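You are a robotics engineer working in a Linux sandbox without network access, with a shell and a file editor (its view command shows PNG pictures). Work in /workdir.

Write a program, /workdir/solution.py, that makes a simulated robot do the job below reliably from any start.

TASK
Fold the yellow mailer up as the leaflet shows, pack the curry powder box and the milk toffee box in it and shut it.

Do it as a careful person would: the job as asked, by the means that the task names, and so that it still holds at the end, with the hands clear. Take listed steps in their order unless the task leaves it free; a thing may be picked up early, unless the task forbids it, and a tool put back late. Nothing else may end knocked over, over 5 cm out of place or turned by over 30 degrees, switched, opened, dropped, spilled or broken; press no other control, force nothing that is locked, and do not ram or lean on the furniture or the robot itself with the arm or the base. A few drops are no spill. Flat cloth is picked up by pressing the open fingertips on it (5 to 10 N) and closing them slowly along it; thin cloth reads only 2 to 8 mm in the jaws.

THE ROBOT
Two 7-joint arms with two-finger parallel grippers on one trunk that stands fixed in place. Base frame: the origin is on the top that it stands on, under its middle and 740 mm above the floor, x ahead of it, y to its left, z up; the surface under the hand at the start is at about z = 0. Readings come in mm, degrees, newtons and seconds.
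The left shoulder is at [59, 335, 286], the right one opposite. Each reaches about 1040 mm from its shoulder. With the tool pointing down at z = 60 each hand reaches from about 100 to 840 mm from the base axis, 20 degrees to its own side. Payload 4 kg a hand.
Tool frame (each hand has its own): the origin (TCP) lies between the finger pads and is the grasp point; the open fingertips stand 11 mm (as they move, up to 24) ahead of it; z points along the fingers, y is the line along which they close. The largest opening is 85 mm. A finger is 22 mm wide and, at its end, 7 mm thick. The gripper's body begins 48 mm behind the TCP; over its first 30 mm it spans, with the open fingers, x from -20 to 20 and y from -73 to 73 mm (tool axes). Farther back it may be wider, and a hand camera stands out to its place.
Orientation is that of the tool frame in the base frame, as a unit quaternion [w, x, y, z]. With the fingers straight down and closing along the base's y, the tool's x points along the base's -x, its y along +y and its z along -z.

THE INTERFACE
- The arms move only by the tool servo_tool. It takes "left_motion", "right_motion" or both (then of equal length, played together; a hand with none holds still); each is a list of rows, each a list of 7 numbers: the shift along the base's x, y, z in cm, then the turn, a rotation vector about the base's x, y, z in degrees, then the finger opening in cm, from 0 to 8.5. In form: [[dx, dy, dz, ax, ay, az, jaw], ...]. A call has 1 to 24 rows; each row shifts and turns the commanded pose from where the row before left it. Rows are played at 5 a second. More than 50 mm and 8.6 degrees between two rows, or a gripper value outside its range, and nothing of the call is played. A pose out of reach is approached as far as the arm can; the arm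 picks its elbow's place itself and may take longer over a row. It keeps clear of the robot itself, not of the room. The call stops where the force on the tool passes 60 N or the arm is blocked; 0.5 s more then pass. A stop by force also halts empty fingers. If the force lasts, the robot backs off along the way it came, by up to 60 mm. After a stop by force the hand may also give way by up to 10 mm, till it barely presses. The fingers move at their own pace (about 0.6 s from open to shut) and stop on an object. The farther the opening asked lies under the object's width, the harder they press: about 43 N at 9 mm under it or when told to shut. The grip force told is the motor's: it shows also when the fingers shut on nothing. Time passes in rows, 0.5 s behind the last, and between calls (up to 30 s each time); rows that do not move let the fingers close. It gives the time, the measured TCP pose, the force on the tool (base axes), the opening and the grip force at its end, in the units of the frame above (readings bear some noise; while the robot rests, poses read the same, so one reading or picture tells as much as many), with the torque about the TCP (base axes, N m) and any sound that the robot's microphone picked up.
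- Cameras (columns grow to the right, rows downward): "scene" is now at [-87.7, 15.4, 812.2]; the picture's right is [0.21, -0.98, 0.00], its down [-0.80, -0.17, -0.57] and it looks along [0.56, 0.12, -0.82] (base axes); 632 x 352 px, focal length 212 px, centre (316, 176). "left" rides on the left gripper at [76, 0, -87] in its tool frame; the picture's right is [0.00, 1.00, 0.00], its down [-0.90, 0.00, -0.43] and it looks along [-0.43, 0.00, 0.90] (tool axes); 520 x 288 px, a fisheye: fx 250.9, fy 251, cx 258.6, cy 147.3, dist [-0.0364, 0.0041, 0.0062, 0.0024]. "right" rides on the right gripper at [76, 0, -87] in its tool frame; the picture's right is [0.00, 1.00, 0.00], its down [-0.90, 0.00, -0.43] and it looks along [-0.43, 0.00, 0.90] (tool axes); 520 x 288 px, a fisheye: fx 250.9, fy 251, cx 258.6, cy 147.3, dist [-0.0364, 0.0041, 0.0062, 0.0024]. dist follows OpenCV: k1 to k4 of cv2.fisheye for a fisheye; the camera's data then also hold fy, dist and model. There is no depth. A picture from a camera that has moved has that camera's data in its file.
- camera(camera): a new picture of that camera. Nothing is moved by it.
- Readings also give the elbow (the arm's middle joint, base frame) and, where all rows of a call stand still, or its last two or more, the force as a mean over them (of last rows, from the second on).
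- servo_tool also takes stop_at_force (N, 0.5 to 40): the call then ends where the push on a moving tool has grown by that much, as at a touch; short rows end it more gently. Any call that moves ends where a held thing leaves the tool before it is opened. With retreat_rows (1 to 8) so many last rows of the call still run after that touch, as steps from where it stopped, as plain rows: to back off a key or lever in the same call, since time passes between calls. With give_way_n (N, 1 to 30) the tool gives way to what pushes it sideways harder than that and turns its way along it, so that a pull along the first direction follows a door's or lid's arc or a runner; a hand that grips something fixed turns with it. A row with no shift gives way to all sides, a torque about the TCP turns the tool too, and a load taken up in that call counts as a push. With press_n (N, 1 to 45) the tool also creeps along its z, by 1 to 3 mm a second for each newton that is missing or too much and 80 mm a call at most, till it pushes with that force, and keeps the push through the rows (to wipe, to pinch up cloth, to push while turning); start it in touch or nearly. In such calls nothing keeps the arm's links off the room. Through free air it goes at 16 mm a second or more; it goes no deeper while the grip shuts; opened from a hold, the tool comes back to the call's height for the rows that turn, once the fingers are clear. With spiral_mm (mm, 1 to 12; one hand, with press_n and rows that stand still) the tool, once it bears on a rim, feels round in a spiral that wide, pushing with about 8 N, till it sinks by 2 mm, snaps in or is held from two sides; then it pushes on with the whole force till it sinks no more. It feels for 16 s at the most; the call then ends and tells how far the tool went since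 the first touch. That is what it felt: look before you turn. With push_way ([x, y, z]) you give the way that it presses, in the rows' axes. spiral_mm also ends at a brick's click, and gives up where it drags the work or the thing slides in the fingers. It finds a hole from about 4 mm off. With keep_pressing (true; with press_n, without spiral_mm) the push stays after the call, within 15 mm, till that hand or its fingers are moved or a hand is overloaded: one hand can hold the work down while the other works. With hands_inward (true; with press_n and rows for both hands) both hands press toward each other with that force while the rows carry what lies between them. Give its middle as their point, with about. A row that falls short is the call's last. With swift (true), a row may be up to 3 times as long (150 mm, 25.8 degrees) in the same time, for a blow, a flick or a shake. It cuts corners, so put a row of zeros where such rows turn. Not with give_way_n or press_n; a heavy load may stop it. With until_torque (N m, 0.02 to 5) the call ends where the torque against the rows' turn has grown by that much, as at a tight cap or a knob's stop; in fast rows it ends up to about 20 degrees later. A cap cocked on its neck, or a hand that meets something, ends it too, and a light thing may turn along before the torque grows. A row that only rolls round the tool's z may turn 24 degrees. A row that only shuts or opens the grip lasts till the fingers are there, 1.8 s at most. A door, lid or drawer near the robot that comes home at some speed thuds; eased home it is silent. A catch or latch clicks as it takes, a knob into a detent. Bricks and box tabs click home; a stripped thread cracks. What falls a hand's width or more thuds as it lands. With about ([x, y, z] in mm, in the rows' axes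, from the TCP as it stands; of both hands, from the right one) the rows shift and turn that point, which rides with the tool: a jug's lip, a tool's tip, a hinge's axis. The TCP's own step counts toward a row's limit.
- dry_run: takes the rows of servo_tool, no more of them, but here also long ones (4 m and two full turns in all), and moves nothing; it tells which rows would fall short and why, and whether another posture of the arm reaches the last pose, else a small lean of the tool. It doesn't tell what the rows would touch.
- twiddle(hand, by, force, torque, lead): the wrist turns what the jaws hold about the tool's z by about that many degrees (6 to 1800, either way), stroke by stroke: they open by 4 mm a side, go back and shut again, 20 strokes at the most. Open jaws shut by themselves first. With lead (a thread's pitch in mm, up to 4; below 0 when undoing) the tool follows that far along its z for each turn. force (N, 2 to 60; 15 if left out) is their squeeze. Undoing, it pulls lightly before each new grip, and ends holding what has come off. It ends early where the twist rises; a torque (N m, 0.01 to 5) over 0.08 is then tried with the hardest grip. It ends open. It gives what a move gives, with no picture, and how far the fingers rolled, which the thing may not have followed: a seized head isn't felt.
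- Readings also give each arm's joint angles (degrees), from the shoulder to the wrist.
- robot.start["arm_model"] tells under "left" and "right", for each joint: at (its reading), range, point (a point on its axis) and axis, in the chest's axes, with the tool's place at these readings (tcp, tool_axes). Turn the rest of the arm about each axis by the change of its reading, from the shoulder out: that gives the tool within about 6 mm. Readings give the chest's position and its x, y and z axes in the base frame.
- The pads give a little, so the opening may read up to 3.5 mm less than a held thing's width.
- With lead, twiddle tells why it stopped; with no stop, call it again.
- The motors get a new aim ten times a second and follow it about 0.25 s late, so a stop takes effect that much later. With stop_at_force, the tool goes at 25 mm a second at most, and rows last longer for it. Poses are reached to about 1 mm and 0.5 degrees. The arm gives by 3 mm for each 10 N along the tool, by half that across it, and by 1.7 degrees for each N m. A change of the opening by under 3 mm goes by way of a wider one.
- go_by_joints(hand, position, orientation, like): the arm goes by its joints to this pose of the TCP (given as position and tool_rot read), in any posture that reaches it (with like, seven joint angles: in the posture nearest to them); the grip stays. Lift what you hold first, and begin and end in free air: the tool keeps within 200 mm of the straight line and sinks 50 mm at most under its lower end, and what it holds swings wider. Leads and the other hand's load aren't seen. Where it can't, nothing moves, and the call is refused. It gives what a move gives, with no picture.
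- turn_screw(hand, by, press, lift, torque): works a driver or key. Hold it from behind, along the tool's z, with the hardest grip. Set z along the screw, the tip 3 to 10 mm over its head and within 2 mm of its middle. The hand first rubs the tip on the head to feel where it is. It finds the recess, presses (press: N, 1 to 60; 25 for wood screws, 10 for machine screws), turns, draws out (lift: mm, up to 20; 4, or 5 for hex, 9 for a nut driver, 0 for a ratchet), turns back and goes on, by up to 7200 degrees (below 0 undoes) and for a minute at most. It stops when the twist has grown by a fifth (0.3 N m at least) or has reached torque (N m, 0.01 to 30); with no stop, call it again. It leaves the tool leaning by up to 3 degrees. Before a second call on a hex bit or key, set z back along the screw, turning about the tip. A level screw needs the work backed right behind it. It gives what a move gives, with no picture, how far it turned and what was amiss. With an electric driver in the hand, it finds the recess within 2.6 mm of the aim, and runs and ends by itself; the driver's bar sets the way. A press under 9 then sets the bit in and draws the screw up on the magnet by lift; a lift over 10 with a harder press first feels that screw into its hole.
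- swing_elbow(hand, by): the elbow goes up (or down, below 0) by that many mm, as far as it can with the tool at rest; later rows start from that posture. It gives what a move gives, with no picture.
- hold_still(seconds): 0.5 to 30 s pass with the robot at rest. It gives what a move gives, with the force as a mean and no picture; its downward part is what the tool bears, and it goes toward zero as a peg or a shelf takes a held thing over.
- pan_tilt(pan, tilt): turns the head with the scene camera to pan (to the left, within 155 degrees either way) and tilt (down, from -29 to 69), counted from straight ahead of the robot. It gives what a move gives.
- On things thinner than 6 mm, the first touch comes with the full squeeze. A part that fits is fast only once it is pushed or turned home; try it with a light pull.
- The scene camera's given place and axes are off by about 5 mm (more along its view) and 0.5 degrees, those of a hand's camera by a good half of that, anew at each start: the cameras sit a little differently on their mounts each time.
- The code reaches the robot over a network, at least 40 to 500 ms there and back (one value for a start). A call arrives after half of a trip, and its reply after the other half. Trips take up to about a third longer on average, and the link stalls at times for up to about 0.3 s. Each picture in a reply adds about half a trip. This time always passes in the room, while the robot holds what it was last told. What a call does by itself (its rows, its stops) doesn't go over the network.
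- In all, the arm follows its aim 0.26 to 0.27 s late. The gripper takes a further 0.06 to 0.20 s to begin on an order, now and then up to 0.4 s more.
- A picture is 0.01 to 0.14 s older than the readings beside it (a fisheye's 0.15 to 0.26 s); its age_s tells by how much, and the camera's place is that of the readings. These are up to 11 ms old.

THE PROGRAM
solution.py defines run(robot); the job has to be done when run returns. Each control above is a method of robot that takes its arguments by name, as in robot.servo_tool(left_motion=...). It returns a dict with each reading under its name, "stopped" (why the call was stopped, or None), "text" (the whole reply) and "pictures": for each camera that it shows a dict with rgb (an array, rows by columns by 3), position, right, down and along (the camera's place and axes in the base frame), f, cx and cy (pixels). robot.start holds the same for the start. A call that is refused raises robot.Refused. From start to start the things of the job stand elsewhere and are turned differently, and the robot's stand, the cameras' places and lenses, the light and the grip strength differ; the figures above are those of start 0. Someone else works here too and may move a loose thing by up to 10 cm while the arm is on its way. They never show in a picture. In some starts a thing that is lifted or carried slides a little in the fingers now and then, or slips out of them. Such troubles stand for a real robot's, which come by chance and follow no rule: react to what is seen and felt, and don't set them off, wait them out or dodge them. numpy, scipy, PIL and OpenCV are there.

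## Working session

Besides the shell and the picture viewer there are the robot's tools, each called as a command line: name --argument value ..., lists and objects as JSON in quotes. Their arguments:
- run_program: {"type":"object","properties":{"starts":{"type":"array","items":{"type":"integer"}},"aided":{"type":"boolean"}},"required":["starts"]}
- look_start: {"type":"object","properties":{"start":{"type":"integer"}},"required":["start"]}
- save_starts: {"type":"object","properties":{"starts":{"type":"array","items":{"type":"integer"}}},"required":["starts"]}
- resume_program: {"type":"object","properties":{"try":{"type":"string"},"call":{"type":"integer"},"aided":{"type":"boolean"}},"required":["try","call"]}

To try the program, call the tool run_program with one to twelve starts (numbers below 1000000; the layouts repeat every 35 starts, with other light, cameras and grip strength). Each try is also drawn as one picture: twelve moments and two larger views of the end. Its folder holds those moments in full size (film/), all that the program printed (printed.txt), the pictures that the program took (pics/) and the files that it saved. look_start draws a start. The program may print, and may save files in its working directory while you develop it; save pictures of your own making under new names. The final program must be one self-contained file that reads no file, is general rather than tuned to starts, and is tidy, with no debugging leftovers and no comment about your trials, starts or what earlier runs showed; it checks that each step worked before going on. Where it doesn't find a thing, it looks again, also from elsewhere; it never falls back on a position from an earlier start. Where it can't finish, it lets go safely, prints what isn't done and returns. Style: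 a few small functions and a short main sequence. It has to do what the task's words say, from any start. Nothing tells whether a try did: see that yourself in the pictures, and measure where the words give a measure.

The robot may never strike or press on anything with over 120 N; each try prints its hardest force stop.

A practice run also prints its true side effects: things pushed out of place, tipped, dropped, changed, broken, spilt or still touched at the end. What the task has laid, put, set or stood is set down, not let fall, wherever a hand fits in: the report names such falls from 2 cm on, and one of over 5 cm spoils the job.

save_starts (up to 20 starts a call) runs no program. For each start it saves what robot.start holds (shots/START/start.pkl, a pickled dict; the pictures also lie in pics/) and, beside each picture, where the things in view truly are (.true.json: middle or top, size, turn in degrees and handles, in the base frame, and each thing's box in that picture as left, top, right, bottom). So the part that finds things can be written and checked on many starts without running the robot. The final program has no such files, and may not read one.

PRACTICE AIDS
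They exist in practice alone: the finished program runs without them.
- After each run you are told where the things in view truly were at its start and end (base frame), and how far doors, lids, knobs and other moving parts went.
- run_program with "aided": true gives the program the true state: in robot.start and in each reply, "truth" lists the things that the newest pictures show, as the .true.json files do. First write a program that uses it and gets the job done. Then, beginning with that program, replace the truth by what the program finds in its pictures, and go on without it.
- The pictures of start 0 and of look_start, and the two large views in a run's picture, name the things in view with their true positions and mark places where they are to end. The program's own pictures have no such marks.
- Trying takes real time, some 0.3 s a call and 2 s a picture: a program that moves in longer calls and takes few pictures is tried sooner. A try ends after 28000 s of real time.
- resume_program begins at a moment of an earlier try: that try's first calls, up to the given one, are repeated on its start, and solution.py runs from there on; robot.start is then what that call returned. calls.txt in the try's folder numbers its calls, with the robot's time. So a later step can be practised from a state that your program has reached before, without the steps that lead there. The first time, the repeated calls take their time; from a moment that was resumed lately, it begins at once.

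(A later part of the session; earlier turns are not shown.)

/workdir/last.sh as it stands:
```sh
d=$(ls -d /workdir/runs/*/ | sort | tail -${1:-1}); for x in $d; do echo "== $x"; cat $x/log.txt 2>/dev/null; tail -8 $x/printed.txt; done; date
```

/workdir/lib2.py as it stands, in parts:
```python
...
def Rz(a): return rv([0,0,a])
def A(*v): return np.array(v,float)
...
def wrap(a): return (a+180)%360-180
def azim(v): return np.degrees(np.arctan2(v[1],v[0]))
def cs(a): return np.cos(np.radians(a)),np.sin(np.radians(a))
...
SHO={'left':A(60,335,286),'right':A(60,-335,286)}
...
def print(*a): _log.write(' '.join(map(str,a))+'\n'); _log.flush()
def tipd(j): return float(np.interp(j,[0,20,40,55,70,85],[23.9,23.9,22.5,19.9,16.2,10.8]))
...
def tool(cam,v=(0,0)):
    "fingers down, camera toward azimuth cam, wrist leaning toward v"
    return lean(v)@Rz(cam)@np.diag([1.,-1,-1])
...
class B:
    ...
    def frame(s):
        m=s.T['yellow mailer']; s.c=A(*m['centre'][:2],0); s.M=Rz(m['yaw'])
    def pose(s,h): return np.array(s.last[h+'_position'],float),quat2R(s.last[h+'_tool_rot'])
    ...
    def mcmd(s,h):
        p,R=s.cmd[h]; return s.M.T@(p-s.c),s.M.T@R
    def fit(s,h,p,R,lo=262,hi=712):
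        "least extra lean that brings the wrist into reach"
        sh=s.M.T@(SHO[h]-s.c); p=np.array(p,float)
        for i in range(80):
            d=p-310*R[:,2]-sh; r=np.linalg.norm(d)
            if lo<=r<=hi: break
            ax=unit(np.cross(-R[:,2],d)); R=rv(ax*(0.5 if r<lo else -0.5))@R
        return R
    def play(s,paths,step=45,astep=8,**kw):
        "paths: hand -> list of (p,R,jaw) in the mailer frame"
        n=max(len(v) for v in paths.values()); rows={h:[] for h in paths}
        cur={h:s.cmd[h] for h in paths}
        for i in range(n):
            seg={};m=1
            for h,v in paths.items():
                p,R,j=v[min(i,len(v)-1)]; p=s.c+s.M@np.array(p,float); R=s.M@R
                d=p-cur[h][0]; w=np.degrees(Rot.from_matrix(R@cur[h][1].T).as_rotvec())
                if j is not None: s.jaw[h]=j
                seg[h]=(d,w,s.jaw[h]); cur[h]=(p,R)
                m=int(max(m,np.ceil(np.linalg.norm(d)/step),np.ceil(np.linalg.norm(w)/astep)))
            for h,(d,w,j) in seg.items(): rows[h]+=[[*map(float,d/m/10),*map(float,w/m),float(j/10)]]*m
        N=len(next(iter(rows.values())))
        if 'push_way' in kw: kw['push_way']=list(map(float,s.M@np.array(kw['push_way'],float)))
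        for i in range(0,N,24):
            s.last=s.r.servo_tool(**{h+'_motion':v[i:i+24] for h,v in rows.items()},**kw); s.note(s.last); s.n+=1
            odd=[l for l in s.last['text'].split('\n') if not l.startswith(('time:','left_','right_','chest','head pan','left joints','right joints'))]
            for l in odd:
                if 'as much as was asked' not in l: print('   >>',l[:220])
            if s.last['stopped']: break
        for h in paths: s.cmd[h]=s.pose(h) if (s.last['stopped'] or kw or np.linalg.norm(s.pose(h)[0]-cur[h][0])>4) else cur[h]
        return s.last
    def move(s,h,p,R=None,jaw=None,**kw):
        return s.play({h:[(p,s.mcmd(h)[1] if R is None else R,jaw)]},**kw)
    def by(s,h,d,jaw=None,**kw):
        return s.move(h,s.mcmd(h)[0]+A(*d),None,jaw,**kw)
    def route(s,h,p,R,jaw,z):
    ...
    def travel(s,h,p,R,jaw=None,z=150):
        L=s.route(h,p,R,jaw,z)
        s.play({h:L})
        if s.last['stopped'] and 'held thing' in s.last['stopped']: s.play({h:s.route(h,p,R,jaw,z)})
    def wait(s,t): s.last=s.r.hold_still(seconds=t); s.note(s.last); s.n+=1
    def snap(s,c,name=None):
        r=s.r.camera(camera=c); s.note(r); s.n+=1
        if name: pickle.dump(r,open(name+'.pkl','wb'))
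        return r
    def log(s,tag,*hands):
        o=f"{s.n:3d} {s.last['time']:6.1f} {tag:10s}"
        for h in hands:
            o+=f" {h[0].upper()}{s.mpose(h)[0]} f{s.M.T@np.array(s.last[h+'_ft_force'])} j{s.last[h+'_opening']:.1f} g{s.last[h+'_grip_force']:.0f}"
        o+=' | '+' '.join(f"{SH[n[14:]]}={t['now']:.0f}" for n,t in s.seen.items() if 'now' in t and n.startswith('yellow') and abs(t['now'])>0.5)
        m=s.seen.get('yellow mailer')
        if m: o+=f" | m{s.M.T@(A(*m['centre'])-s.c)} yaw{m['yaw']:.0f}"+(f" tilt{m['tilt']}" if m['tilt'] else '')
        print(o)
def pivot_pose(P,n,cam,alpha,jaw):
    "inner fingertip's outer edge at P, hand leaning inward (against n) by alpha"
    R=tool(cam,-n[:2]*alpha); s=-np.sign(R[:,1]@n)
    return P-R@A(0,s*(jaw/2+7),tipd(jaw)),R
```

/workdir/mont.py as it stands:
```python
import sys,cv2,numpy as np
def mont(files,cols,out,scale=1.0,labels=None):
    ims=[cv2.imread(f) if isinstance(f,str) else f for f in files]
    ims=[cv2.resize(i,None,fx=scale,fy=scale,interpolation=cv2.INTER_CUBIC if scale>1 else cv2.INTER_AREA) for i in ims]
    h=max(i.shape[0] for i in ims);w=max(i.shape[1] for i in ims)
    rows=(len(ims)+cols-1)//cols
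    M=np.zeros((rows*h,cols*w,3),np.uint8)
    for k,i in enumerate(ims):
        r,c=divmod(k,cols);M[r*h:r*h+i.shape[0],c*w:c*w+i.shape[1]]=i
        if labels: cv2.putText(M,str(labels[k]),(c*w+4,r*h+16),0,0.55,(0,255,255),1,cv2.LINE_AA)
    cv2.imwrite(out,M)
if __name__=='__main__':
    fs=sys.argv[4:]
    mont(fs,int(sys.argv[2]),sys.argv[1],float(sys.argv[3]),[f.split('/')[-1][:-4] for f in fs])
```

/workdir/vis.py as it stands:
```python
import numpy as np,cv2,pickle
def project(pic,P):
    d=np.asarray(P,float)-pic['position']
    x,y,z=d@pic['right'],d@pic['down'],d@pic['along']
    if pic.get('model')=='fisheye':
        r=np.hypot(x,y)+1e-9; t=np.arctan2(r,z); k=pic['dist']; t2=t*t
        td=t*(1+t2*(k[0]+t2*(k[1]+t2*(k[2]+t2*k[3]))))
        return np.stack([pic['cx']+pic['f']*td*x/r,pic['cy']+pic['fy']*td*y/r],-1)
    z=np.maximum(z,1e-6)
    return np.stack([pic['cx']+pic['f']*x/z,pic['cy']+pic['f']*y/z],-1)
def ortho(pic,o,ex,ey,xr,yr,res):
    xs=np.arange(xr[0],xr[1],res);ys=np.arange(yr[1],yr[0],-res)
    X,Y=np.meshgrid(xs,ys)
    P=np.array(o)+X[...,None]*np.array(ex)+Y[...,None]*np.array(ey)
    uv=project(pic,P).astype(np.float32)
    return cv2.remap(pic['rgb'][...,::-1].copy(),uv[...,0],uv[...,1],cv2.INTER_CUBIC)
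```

run_program --starts '[12]' --aided true

```text
start 12: the program ran to its end; ended at 121 s after 72 calls; force stops 1, the hardest at 60 N; side effects: none; picture: runs/017_start12/film.png
truly, at the start (base frame, mm): yellow mailer middle [466.0, 427.0, 2.0], turned -174.0 degrees; curry powder box middle [843.0, 416.0, 9.0], turned 21.0 degrees; yellow mailer inside top [466.0, 423.0, 3.0], turned -174.0 degrees; milk toffee box middle [213.0, 219.0, 9.0], turned -95.0 degrees; leaflet middle [530.0, 46.0, 133.0], turned 180.0 degrees; yellow mailer front wall middle [457.0, 509.0, 2.0], turned to 0.0 degrees (shut 90.0, open 0.0); yellow mailer right front ear middle [350.0, 496.0, 2.0], turned to -0.0 degrees (shut 90.0, open 0.0); yellow mailer right outer wall middle [348.0, 414.0, 2.0], turned to -0.0 degrees (shut 90.0, open 0.0); yellow mailer right wall top middle [314.0, 411.0, 2.0], turned to -0.0 degrees (shut 90.0, open 0.0); yellow mailer back wall middle [475.0, 346.0, 2.0], turned to -0.0 degrees (shut 90.0, open 0.0); yellow mailer right back ear middle [368.0, 336.0, 2.0], turned to 0.0 degrees (shut 90.0, open 0.0); yellow mailer right inner wall middle [281.0, 407.0, 2.0], turned to -0.0 degrees (shut 90.0, open 0.0); yellow mailer left front ear middle [564.0, 519.0, 2.0], turned to -0.0 degrees (shut 90.0, open 0.0); yellow mailer left outer wall middle [584.0, 440.0, 2.0], turned to -0.0 degrees (shut 90.0, open 0.0); yellow mailer left back ear middle [581.0, 359.0, 2.0], turned to 0.0 degrees (shut 90.0, open 0.0); yellow mailer left wall top middle [618.0, 444.0, 2.0], turned to -0.0 degrees (shut 90.0, open 0.0)
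truly, at the end (base frame, mm): yellow mailer middle [476.0, 440.0, 2.0], turned -174.0 degrees; curry powder box middle [843.0, 416.0, 9.0], turned 21.0 degrees; yellow mailer inside top [477.0, 436.0, 3.0], turned -174.0 degrees; milk toffee box middle [213.0, 219.0, 9.0], turned -95.0 degrees; yellow mailer back wall middle [485.0, 358.0, 2.0], turned to 0.0 degrees (shut 90.0, open 0.0); yellow mailer right back ear middle [377.0, 349.0, 2.0], turned to 0.7 degrees (shut 90.0, open 0.0); yellow mailer left back ear middle [591.0, 370.0, 2.0], turned to 0.9 degrees (shut 90.0, open 0.0); yellow mailer front wall middle [468.0, 521.0, 2.0], turned to 0.1 degrees (shut 90.0, open 0.0); yellow mailer right outer wall middle [358.0, 428.0, 2.0], turned to 0.1 degrees (shut 90.0, open 0.0); yellow mailer lid middle [492.0, 278.0, 2.0], turned to -0.0 degrees (shut 90.0, open 0.0); yellow mailer left outer wall middle [595.0, 452.0, 2.0], turned to 0.1 degrees (shut 90.0, open 0.0); yellow mailer right wall top middle [324.0, 425.0, 2.0], turned to 0.0 degrees (shut 90.0, open 0.0); yellow mailer right lid wing middle [394.0, 268.0, 2.0], turned to 0.5 degrees (shut 90.0, open 0.0); yellow mailer left wall top middle [629.0, 455.0, 2.0], turned to 0.0 degrees (shut 90.0, open 0.0); yellow mailer right front ear middle [361.0, 509.0, 2.0], turned to 0.2 degrees (shut 90.0, open 0.0); yellow mailer left lid wing middle [591.0, 288.0, 2.0], turned to 0.5 degrees (shut 90.0, open 0.0)
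truly, parts that move: yellow mailer front wall turns from 90 (shut) to 0 (open) degrees: 0 at the start, 0 to 0.1 on the way, 0.1 at the end; yellow mailer right front ear turns from 90 (shut) to 0 (open) degrees: -0 at the start, -0 to 0.2 on the way, 0.2 at the end; yellow mailer right outer wall turns from 90 (shut) to 0 (open) degrees: -0 at the start, -0 to 0.7 on the way, 0.1 at the end; yellow mailer right wall top turns from 90 (shut) to 0 (open) degrees: -0 at the start, -0.1 to -0 on the way, 0 at the end; yellow mailer back wall turns from 90 (shut) to 0 (open) degrees: -0 at the start, -0 to 0.1 on the way, 0 at the end; yellow mailer right back ear turns from 90 (shut) to 0 (open) degrees: 0 at the start, 0 to 0.7 on the way, 0.7 at the end; yellow mailer right inner wall turns from 90 (shut) to 0 (open) degrees: -0 at the start, -0.1 to -0 on the way, 0 at the end; yellow mailer left front ear turns from 90 (shut) to 0 (open) degrees: -0 at the start, -0 to 0.2 on the way, 0.2 at the end
```

```bash
cd /workdir; ./last.sh
```

```text
== /workdir/runs/017_start12/
15N mid hand [-58.4   0.    0.2] card [-35.3  -1.3   0. ] yaw 0 eff 0.59 f [ 6.7 -0.9 16.3]
5N hand [60.   0.1  0. ] card [24.2  0.5  0. ] yaw 0 eff 0.40 f [-1.5 -0.   4.9]
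   >> stops so far: 1, the hardest at 60 N
   >> stopped in row 3 (left hand): the force on the tool passed its limit at 60 N (the readings are from after the stop); the commanded pose is now the measured one
35N hand [-2.9  0.3  0.7] card [-3.   0.3  0. ] yaw 0 eff 0.05 f [-0.6  0.9  1.5]
   >> stops so far: 1, the hardest at 60 N
   >> stops so far: 1, the hardest at 60 N
   >> stops so far: 1, the hardest at 60 N
   >> stops so far: 1, the hardest at 60 N
   >> stops so far: 1, the hardest at 60 N
fast hand [54.3  0.3  0. ] card [27.2  0.2  0. ] yaw 0 eff 0.45 f [-4.9 -0.2 13.8]
   >> stops so far: 1, the hardest at 60 N
   >> stops so far: 1, the hardest at 60 N
   >> stops so far: 1, the hardest at 60 N
   >> stops so far: 1, the hardest at 60 N
   >> stops so far: 1, the hardest at 60 N
slow hand [-59.7  -1.1  -0.1] card [-36.4  -2.2   0. ] yaw 0 eff 0.61 f [ 5.4  0.3 15.2]
   >> stops so far: 1, the hardest at 60 N
   >> stops so far: 1, the hardest at 60 N
   >> stops so far: 1, the hardest at 60 N
   >> stops so far: 1, the hardest at 60 N
   >> stops so far: 1, the hardest at 60 N
open hand [55.5 -0.8 -2.6] card [39.1 -1.1  0. ] yaw 0 eff 0.65 f [-5.6 -0.7 12.3]
   >> stops so far: 1, the hardest at 60 N
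   >> stopped in row 1 (left hand): the held thing left the tool; the commanded pose is now the measured one
   >> stops so far: 1, the hardest at 60 N
   >> stops so far: 1, the hardest at 60 N
   >> stops so far: 1, the hardest at 60 N
   >> stops so far: 1, the hardest at 60 N
   >> stops so far: 1, the hardest at 60 N
leanx hand [-58.9   1.3   0.3] card [-38.2  -0.    0. ] yaw 0 eff 0.64 f [ 7.   0.6 13.1]
   >> stops so far: 1, the hardest at 60 N
   >> stops so far: 1, the hardest at 60 N
   >> stops so far: 1, the hardest at 60 N
   >> stops so far: 1, the hardest at 60 N
   >> stops so far: 1, the hardest at 60 N
leanx hand [51.9  0.4 -0.2] card [27.3  1.2  0. ] yaw 0 eff 0.45 f [-6.9  0.8 16.2]
   >> stops so far: 1, the hardest at 60 N
   >> stops so far: 1, the hardest at 60 N
   >> stops so far: 1, the hardest at 60 N
   >> stops so far: 1, the hardest at 60 N
   >> stops so far: 1, the hardest at 60 N
corner hand [-57.5   0.3  -0.3] card [-38.   2.   0.] yaw 0 eff 0.63 f [ 6.6  0.1 14.6]
   >> stops so far: 1, the hardest at 60 N
   >> stops so far: 1, the hardest at 60 N
   >> stops so far: 1, the hardest at 60 N
   >> stops so far: 1, the hardest at 60 N
   >> stops so far: 1, the hardest at 60 N
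corner hand [53.9 -0.8  0.2] card [29.1 -1.   0. ] yaw 0 eff 0.48 f [-6.3 -0.  14.3]
   >> stops so far: 1, the hardest at 60 N
   >> stops so far: 1, the hardest at 60 N
   >> stops so far: 1, the hardest at 60 N
   >> stops so far: 1, the hardest at 60 N
   >> stops so far: 1, the hardest at 60 N
y hand [ -2.7 -55.9   0.4] card [ -3.4 -41.9   0. ] yaw 0 eff 0.70 f [ 0.7  5.7 16.3]
   >> stops so far: 1, the hardest at 60 N
   >> stops so far: 1, the hardest at 60 N
   >> stops so far: 1, the hardest at 60 N
   >> stops so far: 1, the hardest at 60 N
   >> stops so far: 1, the hardest at 60 N
y hand [-2.7 56.8  0.2] card [-2.3 35.4  0. ] yaw 0 eff 0.59 f [-0.8 -3.9 10.8]
   >> stops so far: 1, the hardest at 60 N
   >> stops so far: 1, the hardest at 60 N
   >> stops so far: 1, the hardest at 60 N
   >> stops so far: 1, the hardest at 60 N
   >> stops so far: 1, the hardest at 60 N
leany hand [ -1.4 -56.7   0.2] card [ -1.8 -46.1   0. ] yaw 0 eff 0.77 f [ 0.1  5.6 13.6]
   >> stops so far: 1, the hardest at 60 N
   >> stops so far: 1, the hardest at 60 N
   >> stops so far: 1, the hardest at 60 N
   >> stops so far: 1, the hardest at 60 N
   >> stops so far: 1, the hardest at 60 N
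leany hand [-2.3 54.9 -0.1] card [-2.6 42.5  0. ] yaw 0 eff 0.71 f [-0.2 -6.6 16.8]
   >> stops so far: 1, the hardest at 60 N
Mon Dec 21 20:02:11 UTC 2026
```

```bash
cd /workdir; sed -i "s/if 'as much as was asked' not in l: print/if 'as much as was asked' not in l and not l.startswith('stops so far'): print/" lib2.py
python3 - <<'E'
s=open('/workdir/lib2.py').read()
s=s[:s.index('def pivot_pose')]
s+='''
OTHER={'left':'right','right':'left'}
def tip(b,h,T,cam,v=(0,0),jaw=0):
    "pose with the fingertips' middle at T"
    T=np.array(T,float); R=tool(cam,v); R=b.fit(h,T-tipd(jaw)*R[:,2],R)
    return T-tipd(jaw)*R[:,2],R,jaw
def touch(b,h,depth=35):
    return b.by(h,[0,0,-depth],stop_at_force=3,step=5)['stopped']
def hold(b,h,xy,cam,v=(0,0),n=30,z=150,top=3):
    b.travel(h,*tip(b,h,[*xy,top+14],cam,v),z=z); touch(b,h)
    b.play({h:[(*b.mcmd(h),None)]*4},press_n=n,push_way=-Z,keep_pressing=True); b.log('hold',h)
def half(R,n): return 11*abs(R[:,0]@n)+7*abs(R[:,1]@n)
def pry(b,h,edge,n,r,cam,v=(0,0),N=12,angles=(15,30,45),z=150):
    edge=A(*edge,0); p,R,_=tip(b,h,edge,cam,v); p=p+n*(half(R,n)+5)
    b.travel(h,p+Z*14,R,0,z=z); t=touch(b,h,20)
    pre=2.5 if t else 0
    b.by(h,-Z*pre-n*2); b.log('down',h); 
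    b.cmd[h]=(b.pose(h)[0]-Z*pre,b.cmd[h][1])
    b.by(h,-n*4,press_n=N,push_way=-n,step=1); b.log('edge',h)
    a=0
    for a1 in angles:
        (c0,s0),(c1,s1),(c,s)=cs(a),cs(a1),cs((a+a1)/2)
        b.by(h,-n*r*(c0-c1)+Z*(r*(s1-s0)+pre*(a==0)),press_n=N,push_way=-n*c-Z*s,step=4); b.log(f'arc{a1}',h); a=a1
'''
open('/workdir/lib2.py','w').write(s)
E
cat > drag.py <<'E'
def mpose2(b):
    m=b.T['yellow mailer']; return A(*m['centre'][:2],m['yaw'])
def place(q,P): return np.asarray(P,float)@Rz(q[2])[:2,:2].T+q[:2]
def on_card(P,m=14):
    x,y=abs(P[...,0]),P[...,1]
    return ((x<133-m)&(abs(y)<111-m))|((x<215-m)&(abs(y)<47-m))|((x<73-m)&(y>0)&(y<266-m))|((x<120-m)&(y>130)&(y<186-m))
def shove(b,goal):
    q=mpose2(b); d=goal-q; d[2]=wrap(d[2])
    b.c=A(0,0,0); b.M=np.eye(3)
    G=np.stack(np.meshgrid(np.arange(-195,196,15),np.arange(-90,256,15)),-1).reshape(-1,2).astype(float); G=G[on_card(G)]
    for k in (1,.7,.5,.35,.25):
        e=d*k*min(1,35/max(abs(d[2]),1e-6),130/max(np.hypot(*d[:2]),1e-6))
        a=place(q,G); z=a+(place(q+e,G)-a)/0.58
        ok=on_card((z-(q+e)[:2])@Rz((q+e)[2])[:2,:2])
        cost={}
        for h in SHO:
            r=np.stack([np.hypot(*(P-SHO[h][:2]).T) for P in (a,z,(a+z)/2)])
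            bad=np.maximum(0,np.maximum(270-r.min(0),r.max(0)-700))
            cost[h]=np.where(ok&(bad<120)&(np.minimum(np.hypot(*a.T),np.hypot(*z.T))>150),bad,np.inf)
        sep=np.minimum(*[np.linalg.norm(P[:,None]-P[None],axis=-1) for P in (a,z)])
        side=np.minimum(*[P[:,None,1]-P[None,:,1] for P in (a,z)])
        C=np.where((sep>170)&(side>60),cost['left'][:,None]+cost['right'][None]-0.2*np.minimum(sep,280),np.inf)
        if np.isfinite(C.min()) and abs(d[2])>3:
            i,j=np.unravel_index(C.argmin(),C.shape); pick={'left':i,'right':j}; break
    else:
        e=d*min(1,130/np.hypot(*d[:2])); e[2]=0; a=place(q,G); z=a+e[:2]/0.58
        ok=on_card((z-(q+e)[:2])@Rz(q[2])[:2,:2]); h=min(SHO,key=lambda h:np.hypot(*(q[:2]-SHO[h][:2])))
        r=np.stack([np.hypot(*(P-SHO[h][:2]).T) for P in (a,z)])
        pick={h:np.where(ok,np.maximum(0,np.maximum(270-r.min(0),r.max(0)-700))+0.1*np.hypot(*(G-[0,30]).T),np.inf).argmin()}
    cam={h:azim(a[i]-SHO[h][:2])+(60 if h=='left' else -60) for h,i in pick.items()}
    print('stroke',q,'->',q+e,{h:(a[i].round(),z[i].round()) for h,i in pick.items()})
    b.play({h:b.route(h,*tip(b,h,[*a[i],16],cam[h]),z=b.pose(h)[0][2] if b.pose(h)[0][2]>150 else 70) for h,i in pick.items()})
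    b.play({h:[(*b.mcmd(h),None)] for h in pick})
    b.play({h:[tip(b,h,[*a[i],3],cam[h])] for h,i in pick.items()},step=6)
    b.play({h:[(*b.mcmd(h),None)]*2 for h in pick},press_n=14,push_way=-Z)
    P={}
    for h,i in pick.items():
        dz=b.mcmd(h)[0][2]-tip(b,h,[*a[i],3],cam[h])[0][2]
        P[h]=[tip(b,h,[*(a[i]+t*(z[i]-a[i])),3+dz],cam[h]) for t in (.25,.5,.75,1)]
    b.play(P,press_n=14,push_way=-Z,step=10); b.log('stroke',*pick)
    b.play({h:[(b.mcmd(h)[0]+Z*40,b.mcmd(h)[1],None)] for h in pick})
    if 'yellow mailer' not in b.seen: b.snap('scene')
def bring(b,goal,tol=(12,4)):
    for i in range(12):
        d=goal-mpose2(b)
        if np.hypot(*d[:2])<tol[0] and abs(wrap(d[2]))<tol[1]: break
        shove(b,goal)
    print('at',mpose2(b))
def carry(b,h,name,to):
    b.c=A(0,0,0); b.M=np.eye(3); t=b.T[name]; c=A(*t['centre'])
    cam=t['yaw'] if abs(wrap(t['yaw']-azim(c-SHO[h])))<90 else t['yaw']+180
    p,R,_=tip(b,h,[*c[:2],3],cam,jaw=50)
    b.travel(h,p+Z*40,R,80); b.move(h,p); b.play({h:[(p,R,35)]*3}); b.log('grip',h)
    p2,R2,_=tip(b,h,[*to,4],cam,jaw=50)
    b.travel(h,p2+Z*10,R2,z=90); touch(b,h,15); b.play({h:[(*b.mcmd(h),75)]*3}); b.by(h,Z*80)
E
cat lib2.py drag.py > solution.py; cat >> solution.py <<'E'
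def run(robot):
    b=B(robot)
    carry(b,'right','milk toffee box',(200,-60))
    bring(b,A(400,400,-174))
    bring(b,A(350,400,-110))
    b.snap('scene'); b.frame()
    hold(b,'right',(20,20),-90)
    pry(b,'left',(20,-113),-Y,61.5,180)
    b.by('left',[0,50,-10],step=10); b.log('push','left'); b.by('left',[0,-50,30]); b.log('rel','left')
    pry(b,'left',(0,266),Y,54,180,z=200)
    b.by('left',[0,-25,0],step=10); b.log('push','left'); b.by('left',[0,40,30]); b.log('rel','left')
    b.snap('scene')
E
```

```text
(no output)
```

run_program --starts '[12]' --aided true

```text
start 12: the program ran to its end; ended at 99 s after 55 calls; force stops 1, the hardest at 60 N; side effects: parcel is still touched; picture: runs/018_start12/film.png
truly, at the start (base frame, mm): yellow mailer middle [466.0, 427.0, 2.0], turned -174.0 degrees; curry powder box middle [843.0, 416.0, 9.0], turned 21.0 degrees; yellow mailer inside top [466.0, 423.0, 3.0], turned -174.0 degrees; milk toffee box middle [213.0, 219.0, 9.0], turned -95.0 degrees; leaflet middle [530.0, 46.0, 133.0], turned 180.0 degrees; yellow mailer front wall middle [457.0, 509.0, 2.0], turned to 0.0 degrees (shut 90.0, open 0.0); yellow mailer right front ear middle [350.0, 496.0, 2.0], turned to -0.0 degrees (shut 90.0, open 0.0); yellow mailer right outer wall middle [348.0, 414.0, 2.0], turned to -0.0 degrees (shut 90.0, open 0.0); yellow mailer right wall top middle [314.0, 411.0, 2.0], turned to -0.0 degrees (shut 90.0, open 0.0); yellow mailer back wall middle [475.0, 346.0, 2.0], turned to -0.0 degrees (shut 90.0, open 0.0); yellow mailer right back ear middle [368.0, 336.0, 2.0], turned to 0.0 degrees (shut 90.0, open 0.0); yellow mailer right inner wall middle [281.0, 407.0, 2.0], turned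 to -0.0 degrees (shut 90.0, open 0.0); yellow mailer left front ear middle [564.0, 519.0, 2.0], turned to -0.0 degrees (shut 90.0, open 0.0); yellow mailer left outer wall middle [584.0, 440.0, 2.0], turned to -0.0 degrees (shut 90.0, open 0.0); yellow mailer left back ear middle [581.0, 359.0, 2.0], turned to 0.0 degrees (shut 90.0, open 0.0); yellow mailer left wall top middle [618.0, 444.0, 2.0], turned to -0.0 degrees (shut 90.0, open 0.0)
truly, at the end (base frame, mm): yellow mailer middle [370.0, 403.0, 2.0], turned -111.0 degrees; curry powder box middle [843.0, 416.0, 9.0], turned 21.0 degrees; yellow mailer inside top [374.0, 401.0, 3.0], turned -111.0 degrees; milk toffee box middle [199.0, -60.0, 9.0], turned -95.0 degrees; yellow mailer front wall middle [295.0, 432.0, 8.0], turned to 12.2 degrees (shut 90.0, open 0.0); yellow mailer back wall middle [447.0, 373.0, 2.0], turned to 0.0 degrees (shut 90.0, open 0.0); yellow mailer right outer wall middle [327.0, 292.0, 2.0], turned to 0.5 degrees (shut 90.0, open 0.0); yellow mailer right front ear middle [256.0, 332.0, 8.0], turned to 0.2 degrees (shut 90.0, open 0.0); yellow mailer right back ear middle [406.0, 273.0, 2.0], turned to 0.4 degrees (shut 90.0, open 0.0); yellow mailer left outer wall middle [414.0, 513.0, 2.0], turned to 0.1 degrees (shut 90.0, open 0.0); yellow mailer right wall top middle [314.0, 260.0, 2.0], turned to -0.3 degrees (shut 90.0, open 0.0); yellow mailer left front ear middle [335.0, 532.0, 8.0], turned to 0.2 degrees (shut 90.0, open 0.0); yellow mailer left back ear middle [484.0, 473.0, 2.0], turned to 0.3 degrees (shut 90.0, open 0.0); yellow mailer right inner wall middle [302.0, 230.0, 2.0], turned to 0.1 degrees (shut 90.0, open 0.0); yellow mailer left wall top middle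 [426.0, 545.0, 2.0], turned to 0.5 degrees (shut 90.0, open 0.0); yellow mailer lid middle [521.0, 343.0, 2.0], turned to -0.1 degrees (shut 90.0, open 0.0)
truly, parts that move: yellow mailer front wall turns from 90 (shut) to 0 (open) degrees: 0 at the start, 0 to 29.3 on the way, 12.2 at the end; yellow mailer right front ear turns from 90 (shut) to 0 (open) degrees: -0 at the start, -0 to 0.2 on the way, 0.2 at the end; yellow mailer right outer wall turns from 90 (shut) to 0 (open) degrees: -0 at the start, -0 to 0.5 on the way, 0.5 at the end; yellow mailer right wall top turns from 90 (shut) to 0 (open) degrees: -0 at the start, -0.3 to -0 on the way, -0.3 at the end; yellow mailer back wall turns from 90 (shut) to 0 (open) degrees: -0 at the start, -0 to 0.2 on the way, 0 at the end; yellow mailer right back ear turns from 90 (shut) to 0 (open) degrees: 0 at the start, 0 to 0.4 on the way, 0.4 at the end; yellow mailer right inner wall turns from 90 (shut) to 0 (open) degrees: -0 at the start, -0 to 0.3 on the way, 0.1 at the end; yellow mailer left front ear turns from 90 (shut) to 0 (open) degrees: -0 at the start, -0.1 to 0.2 on the way, 0.2 at the end
```

```bash
cd /workdir; ./last.sh
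```

```text
== /workdir/runs/018_start12/
  3    7.7 grip       R[212.2 220.   21.7] f[0.  0.9 0.1] j48.0 g36 |  | m[466. 427.   2.] yaw-174
stroke [ 466.  427. -174.] -> [ 400.  400. -174.] {'left': (array([469., 397.]), array([355., 351.]))}
 12   27.5 stroke     L[361.4 353.1  26.9] f[ 7.   3.6 14.8] j0.0 g26 |  | m[403. 406.   2.] yaw-170
stroke [ 403.  406. -170.] -> [ 400.  400. -174.] {'left': (array([491., 513.]), array([498., 492.])), 'right': (array([353., 260.]), array([330., 256.]))}
 18   36.8 stroke     L[499.3 495.4  26.7] f[-1.9  4.5 11.3] j0.0 g26 R[336.6 258.5  26.8] f[ 5.4  0.1 12. ] j0.0 g26 |  | m[400. 402.   2.] yaw-174
at [ 399.  401. -175.]
stroke [ 399.  401. -175.] -> [ 372.6  400.5 -140. ] {'left': (array([516., 441.]), array([394., 543.])), 'right': (array([324., 229.]), array([472., 207.]))}
 24   46.9 stroke     L[400.1 542.1  26.8] f[ 5.2 -5.8 14.8] j0.0 g26 R[468.1 214.4  26.8] f[-5.3  2.7 13.1] j0.0 g26 |  | m[385. 409.   2.] yaw-142
stroke [ 385.  408. -142.] -> [ 350.  400. -110.] {'left': (array([514., 414.]), array([415., 516.])), 'right': (array([248., 339.]), array([287., 219.]))}
   >> right hand out of reach, approached as far as the arm can: row 8 (row 8: the arm would meet the other arm; short by 34.0 mm and 1.0 degrees)
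 30   59.2 stroke     L[418.9 513.2  26.5] f[ 2.2 -6.1 13.6] j0.0 g26 R[285.1 226.7  26.7] f[-1.1  6.  14.9] j0.0 g26 | lt=1 | m[345. 407.   2.] yaw-113
at [ 344.  407. -113.]
 36   70.7 hold       R[19.5 20.4 25.9] f[ 9.3 -0.1 22.8] j0.0 g26 | lt=1 | m[-3.5  0.7  2. ] yaw-113
 39   76.3 down       L[  16.  -121.4   25.5] f[-0.2 -2.7  8.4] j0.0 g29 |  | m[-3.5  0.7  2. ] yaw-113
 40   78.0 edge       L[  16.8 -114.4   25.5] f[ -2.7 -10.9   9.4] j0.0 g29 |  | m[-3.5  0.7  2. ] yaw-113
 41   79.7 arc15      L[  17.2 -110.2   39.9] f[-2.3 -9.4 -1.2] j0.0 g29 | F=13 | m[-3.9  1.6  2. ] yaw-112
 42   81.5 arc30      L[  17.1 -102.8   55.2] f[ -2.5 -11.6   1.8] j0.0 g29 | F=29 | m[-4.3  2.5  2. ] yaw-112
 43   83.2 arc45      L[ 16.7 -89.7  65.8] f[-2.4 -6.1 -2.8] j0.0 g29 | F=12 | m[-4.7  3.4  2. ] yaw-112
 44   85.2 push       L[ 20.4 -35.7  60.8] f[-23.5 -36.9   1.4] j0.0 g29 | F=12 | m[-8.6 20.3  2. ] yaw-112
 45   86.3 rel        L[ 13.1 -87.9  86.5] f[-6.1 -5.4  0.2] j0.0 g29 | F=12 | m[-6.5 25.5  2. ] yaw-111
   >> stopped in row 3 (right hand): the force on the tool passed its limit at 60 N (the readings are from after the stop) (hand on the other arm); the commanded pose is now the measured one
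 48   89.8 down       L[ 11.9 -87.7 101.6] f[-0.9  0.5  0.1] j0.0 g29 | F=12 | m[-6.5 25.5  2. ] yaw-111
 49   91.5 edge       L[  12.  -114.2  102. ] f[-0.   0.1 -0.2] j0.0 g29 | F=12 | m[-6.5 25.5  2. ] yaw-111
 50   93.2 arc15      L[  11.8 -136.1  116. ] f[-0.5  0.3  0.1] j0.0 g29 | F=12 | m[-6.5 25.5  2. ] yaw-111
 51   94.7 arc30      L[  12.1 -156.3  122.4] f[0.2 0.2 0.1] j0.0 g29 | F=12 | m[-6.5 25.5  2. ] yaw-111
 52   96.2 arc45      L[  12.6 -177.9  124.4] f[0.6 0.4 1. ] j0.0 g29 | F=12 | m[-6.5 25.5  2. ] yaw-111
 53   97.5 push       L[  13.7 -202.2  124.3] f[-0.2 -0.7 -0.9] j0.0 g29 | F=12 | m[-6.5 25.5  2. ] yaw-111
 54   98.6 rel        L[  11.6 -162.6  153.9] f[-0.1  0.4 -0.7] j0.0 g29 | F=12 | m[-6.5 25.5  2. ] yaw-111
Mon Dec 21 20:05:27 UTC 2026
```

```bash
cd /workdir; ls runs/018_start12/film runs/018_start12/pics
```

```text
runs/018_start12/film:
00_0s.png
01_12s.png
02_20s.png
03_33s.png
04_47s.png
05_54s.png
06_60s.png
07_66s.png
08_80s.png
09_92s.png
10_98s.png
11_99s.png

runs/018_start12/pics:
000_left.json
000_left.png
000_right.json
000_right.png
000_scene.json
000_scene.png
041_scene.json
041_scene.png
070_scene.json
070_scene.png
```

View /workdir/runs/018_start12/film.png

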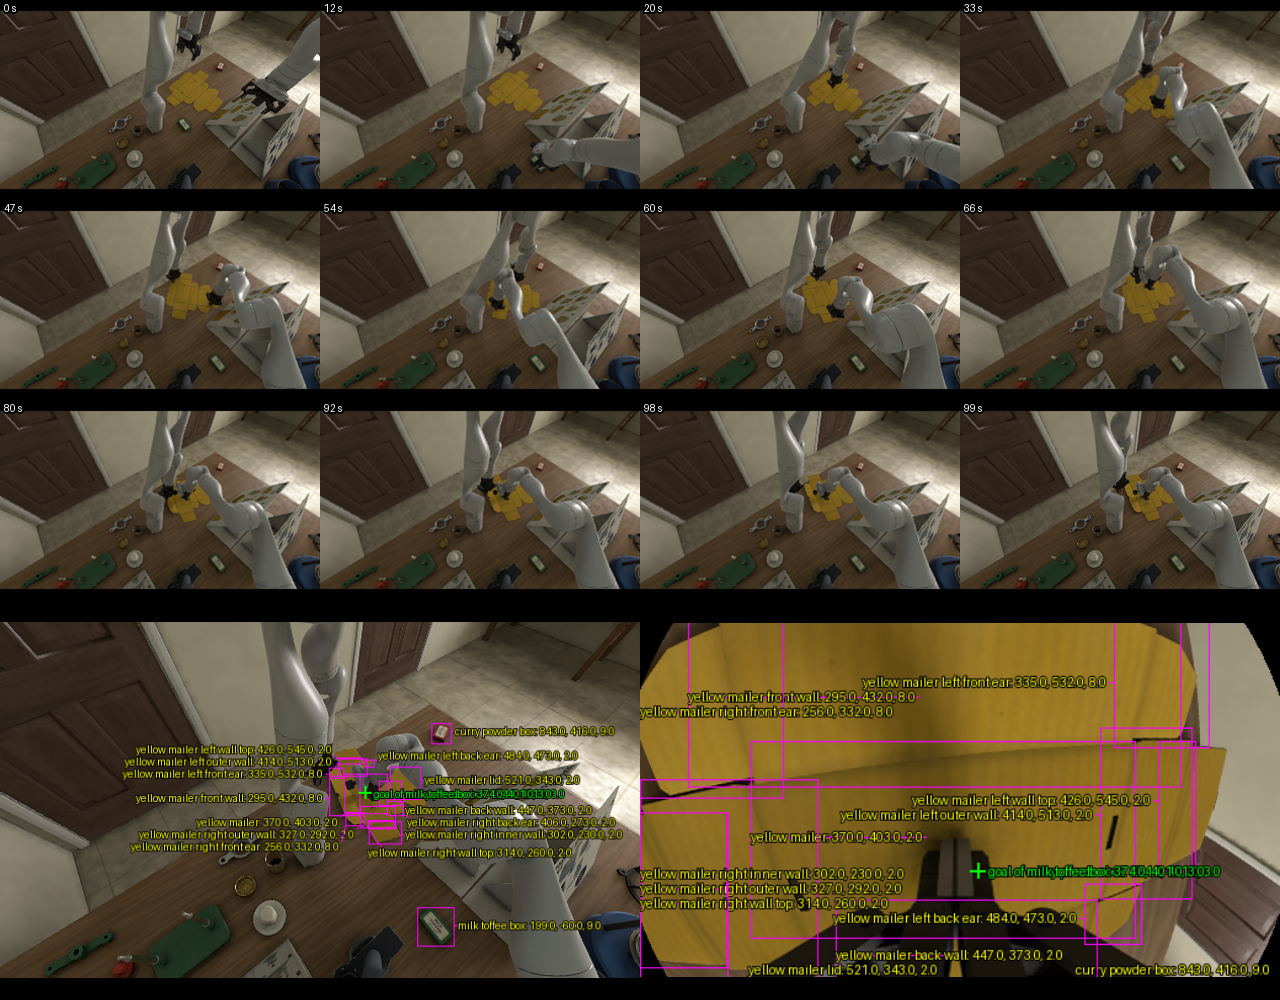

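```bash
cd /workdir; sed -n '1,12p;36,46p' runs/018_start12/calls.txt | cut -c1-150; cat lib2.py > solution.py; cat >> solution.py <<'E'
def run(robot):
    b=B(robot)
    b.travel('left',[450,170,200],tool(0),0,z=200)
    R=tool(0,(0,-75))
    b.travel('right',[380,-130,290],R,85,z=290)
    b.snap('right','s0'); b.log('a','left','right')
    b.travel('left',[450,170,200],tool(-90),0,z=200); b.snap('right','s1'); 
    b.move('left',[450,170,200],None,60); b.wait(1); b.snap('right','s2')
    pickle.dump(b.last,open('last.pkl','wb'))
E
```

```text
1 4.9 s servo_tool
2 5.9 s servo_tool
3 7.7 s servo_tool
4 10.6 s servo_tool
5 12.2 s servo_tool
6 13.9 s servo_tool
7 15.0 s servo_tool
8 20.2 s servo_tool
9 21.2 s servo_tool
10 22.5 s servo_tool
11 23.6 s servo_tool
12 27.5 s servo_tool
36 70.7 s servo_tool
37 73.8 s servo_tool
38 75.4 s servo_tool
39 76.3 s servo_tool
40 78.0 s servo_tool
41 79.7 s servo_tool
42 81.5 s servo_tool
43 83.2 s servo_tool
44 85.2 s servo_tool
45 86.3 s servo_tool
46 87.5 s servo_tool
```

run_program --starts '[24]'

```text
start 24: the program ran to its end; ended at 21 s after 10 calls; force stops 0; side effects: none; picture: runs/019_start24/film.png
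truly, at the start (base frame, mm): yellow mailer middle [183.0, 21.0, 2.0], turned 95.0 degrees; curry powder box middle [-1.0, -167.0, 9.0], turned 172.0 degrees; yellow mailer inside top [179.0, 20.0, 3.0], turned 95.0 degrees; milk toffee box middle [161.0, 282.0, 9.0], turned -178.0 degrees; yellow mailer left front ear middle [274.0, -79.0, 2.0], turned to -0.0 degrees (shut 90.0, open 0.0); yellow mailer front wall middle [265.0, 28.0, 2.0], turned to 0.0 degrees (shut 90.0, open 0.0); yellow mailer left outer wall middle [194.0, -98.0, 2.0], turned to -0.0 degrees (shut 90.0, open 0.0); yellow mailer left wall top middle [198.0, -132.0, 2.0], turned to -0.0 degrees (shut 90.0, open 0.0); yellow mailer right front ear middle [253.0, 135.0, 2.0], turned to -0.0 degrees (shut 90.0, open 0.0); yellow mailer left inner wall middle [201.0, -164.0, 2.0], turned to -0.0 degrees (shut 90.0, open 0.0); yellow mailer right outer wall middle [172.0, 139.0, 2.0], turned to -0.0 degrees (shut 90.0, open 0.0); yellow mailer left back ear middle [113.0, -94.0, 2.0], turned to 0.0 degrees (shut 90.0, open 0.0); yellow mailer right inner wall middle [166.0, 206.0, 2.0], turned to -0.0 degrees (shut 90.0, open 0.0); yellow mailer back wall middle [101.0, 13.0, 2.0], turned to -0.0 degrees (shut 90.0, open 0.0); yellow mailer right wall top middle [169.0, 173.0, 2.0], turned to -0.0 degrees (shut 90.0, open 0.0)
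truly, at the end (base frame, mm): yellow mailer middle [183.0, 21.0, 2.0], turned 95.0 degrees; curry powder box middle [-1.0, -167.0, 9.0], turned 172.0 degrees; yellow mailer inside top [179.0, 20.0, 3.0], turned 95.0 degrees; milk toffee box middle [161.0, 282.0, 9.0], turned -178.0 degrees; yellow mailer left front ear middle [274.0, -79.0, 2.0], turned to -0.0 degrees (shut 90.0, open 0.0); yellow mailer left wall top middle [198.0, -132.0, 2.0], turned to -0.0 degrees (shut 90.0, open 0.0); yellow mailer left inner wall middle [201.0, -164.0, 2.0], turned to -0.0 degrees (shut 90.0, open 0.0); yellow mailer left outer wall middle [194.0, -98.0, 2.0], turned to -0.0 degrees (shut 90.0, open 0.0); yellow mailer front wall middle [265.0, 28.0, 2.0], turned to 0.0 degrees (shut 90.0, open 0.0); yellow mailer right front ear middle [253.0, 135.0, 2.0], turned to -0.0 degrees (shut 90.0, open 0.0); yellow mailer right inner wall middle [166.0, 206.0, 2.0], turned to -0.0 degrees (shut 90.0, open 0.0); yellow mailer left back ear middle [113.0, -94.0, 2.0], turned to 0.0 degrees (shut 90.0, open 0.0); yellow mailer right wall top middle [169.0, 173.0, 2.0], turned to -0.0 degrees (shut 90.0, open 0.0); yellow mailer right outer wall middle [172.0, 139.0, 2.0], turned to -0.0 degrees (shut 90.0, open 0.0); yellow mailer back wall middle [101.0, 13.0, 2.0], turned to -0.0 degrees (shut 90.0, open 0.0)
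truly, parts that move: yellow mailer left front ear turns from 90 (shut) to 0 (open) degrees: -0 at the start, -0 to -0 on the way, -0 at the end; yellow mailer front wall turns from 90 (shut) to 0 (open) degrees: 0 at the start, 0 to 0 on the way, 0 at the end; yellow mailer left outer wall turns from 90 (shut) to 0 (open) degrees: -0 at the start, -0 to -0 on the way, -0 at the end; yellow mailer left wall top turns from 90 (shut) to 0 (open) degrees: -0 at the start, -0 to -0 on the way, -0 at the end; yellow mailer right front ear turns from 90 (shut) to 0 (open) degrees: -0 at the start, -0 to -0 on the way, -0 at the end; yellow mailer left inner wall turns from 90 (shut) to 0 (open) degrees: -0 at the start, -0 to -0 on the way, -0 at the end; yellow mailer right outer wall turns from 90 (shut) to 0 (open) degrees: -0 at the start, -0 to -0 on the way, -0 at the end; yellow mailer left back ear turns from 90 (shut) to 0 (open) degrees: 0 at the start, 0 to 0 on the way, 0 at the end
```

```bash
cd /workdir; ./last.sh; python3 - <<'E'
import pickle,glob,numpy as np,cv2
from vis import *
from mont import mont
d=sorted(glob.glob('runs/*'))[-1]
ims=[]
for k in range(3):
    p=pickle.load(open(f'{d}/s{k}.pkl','rb'))['pictures']['right']
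    im=ortho(p,[450,170,200],[1,0,0],[0,0,1],(-140,140),(-40,340),0.6)
    for x in range(-140,141,20):
        for z in range(-40,341,20):
            cv2.circle(im,(int((x+140)/.6),int((340-z)/.6)),2 if (x%100 or z%100) else 4,(0,255,0),-1)
    ims.append(im)
mont(ims,3,'v/a.png')
E
```

```text
== /workdir/runs/019_start24/
   >> left hand out of reach, approached as far as the arm can: row 11 (row 11: joint 6, 7 at its end (1 is at the shoulder); short by 6.0 mm and 6.0 degrees)
   >> left hand out of reach, approached as far as the arm can: row 1 (row 1: joint 6, 7 at its end (1 is at the shoulder); short by 6.0 mm and 6.0 degrees)
  5   14.0 a          L[478.1 276.7 244. ] f[ 0.4  0.6 -0.7] j0.0 g23 R[ 381.7 -128.   290.2] f[-0.7 -0.2 -0.4] j85.1 g0 | 
   >> left hand out of reach, approached as far as the arm can: row 2 (row 2: joint 6, 7 at its end (1 is at the shoulder); short by 14.0 mm and 4.0 degrees)
   >> left hand out of reach, approached as far as the arm can: row 1 (row 1: joint 6, 7 at its end (1 is at the shoulder); short by 30.0 mm and 0.0 degrees)
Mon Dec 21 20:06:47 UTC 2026
```

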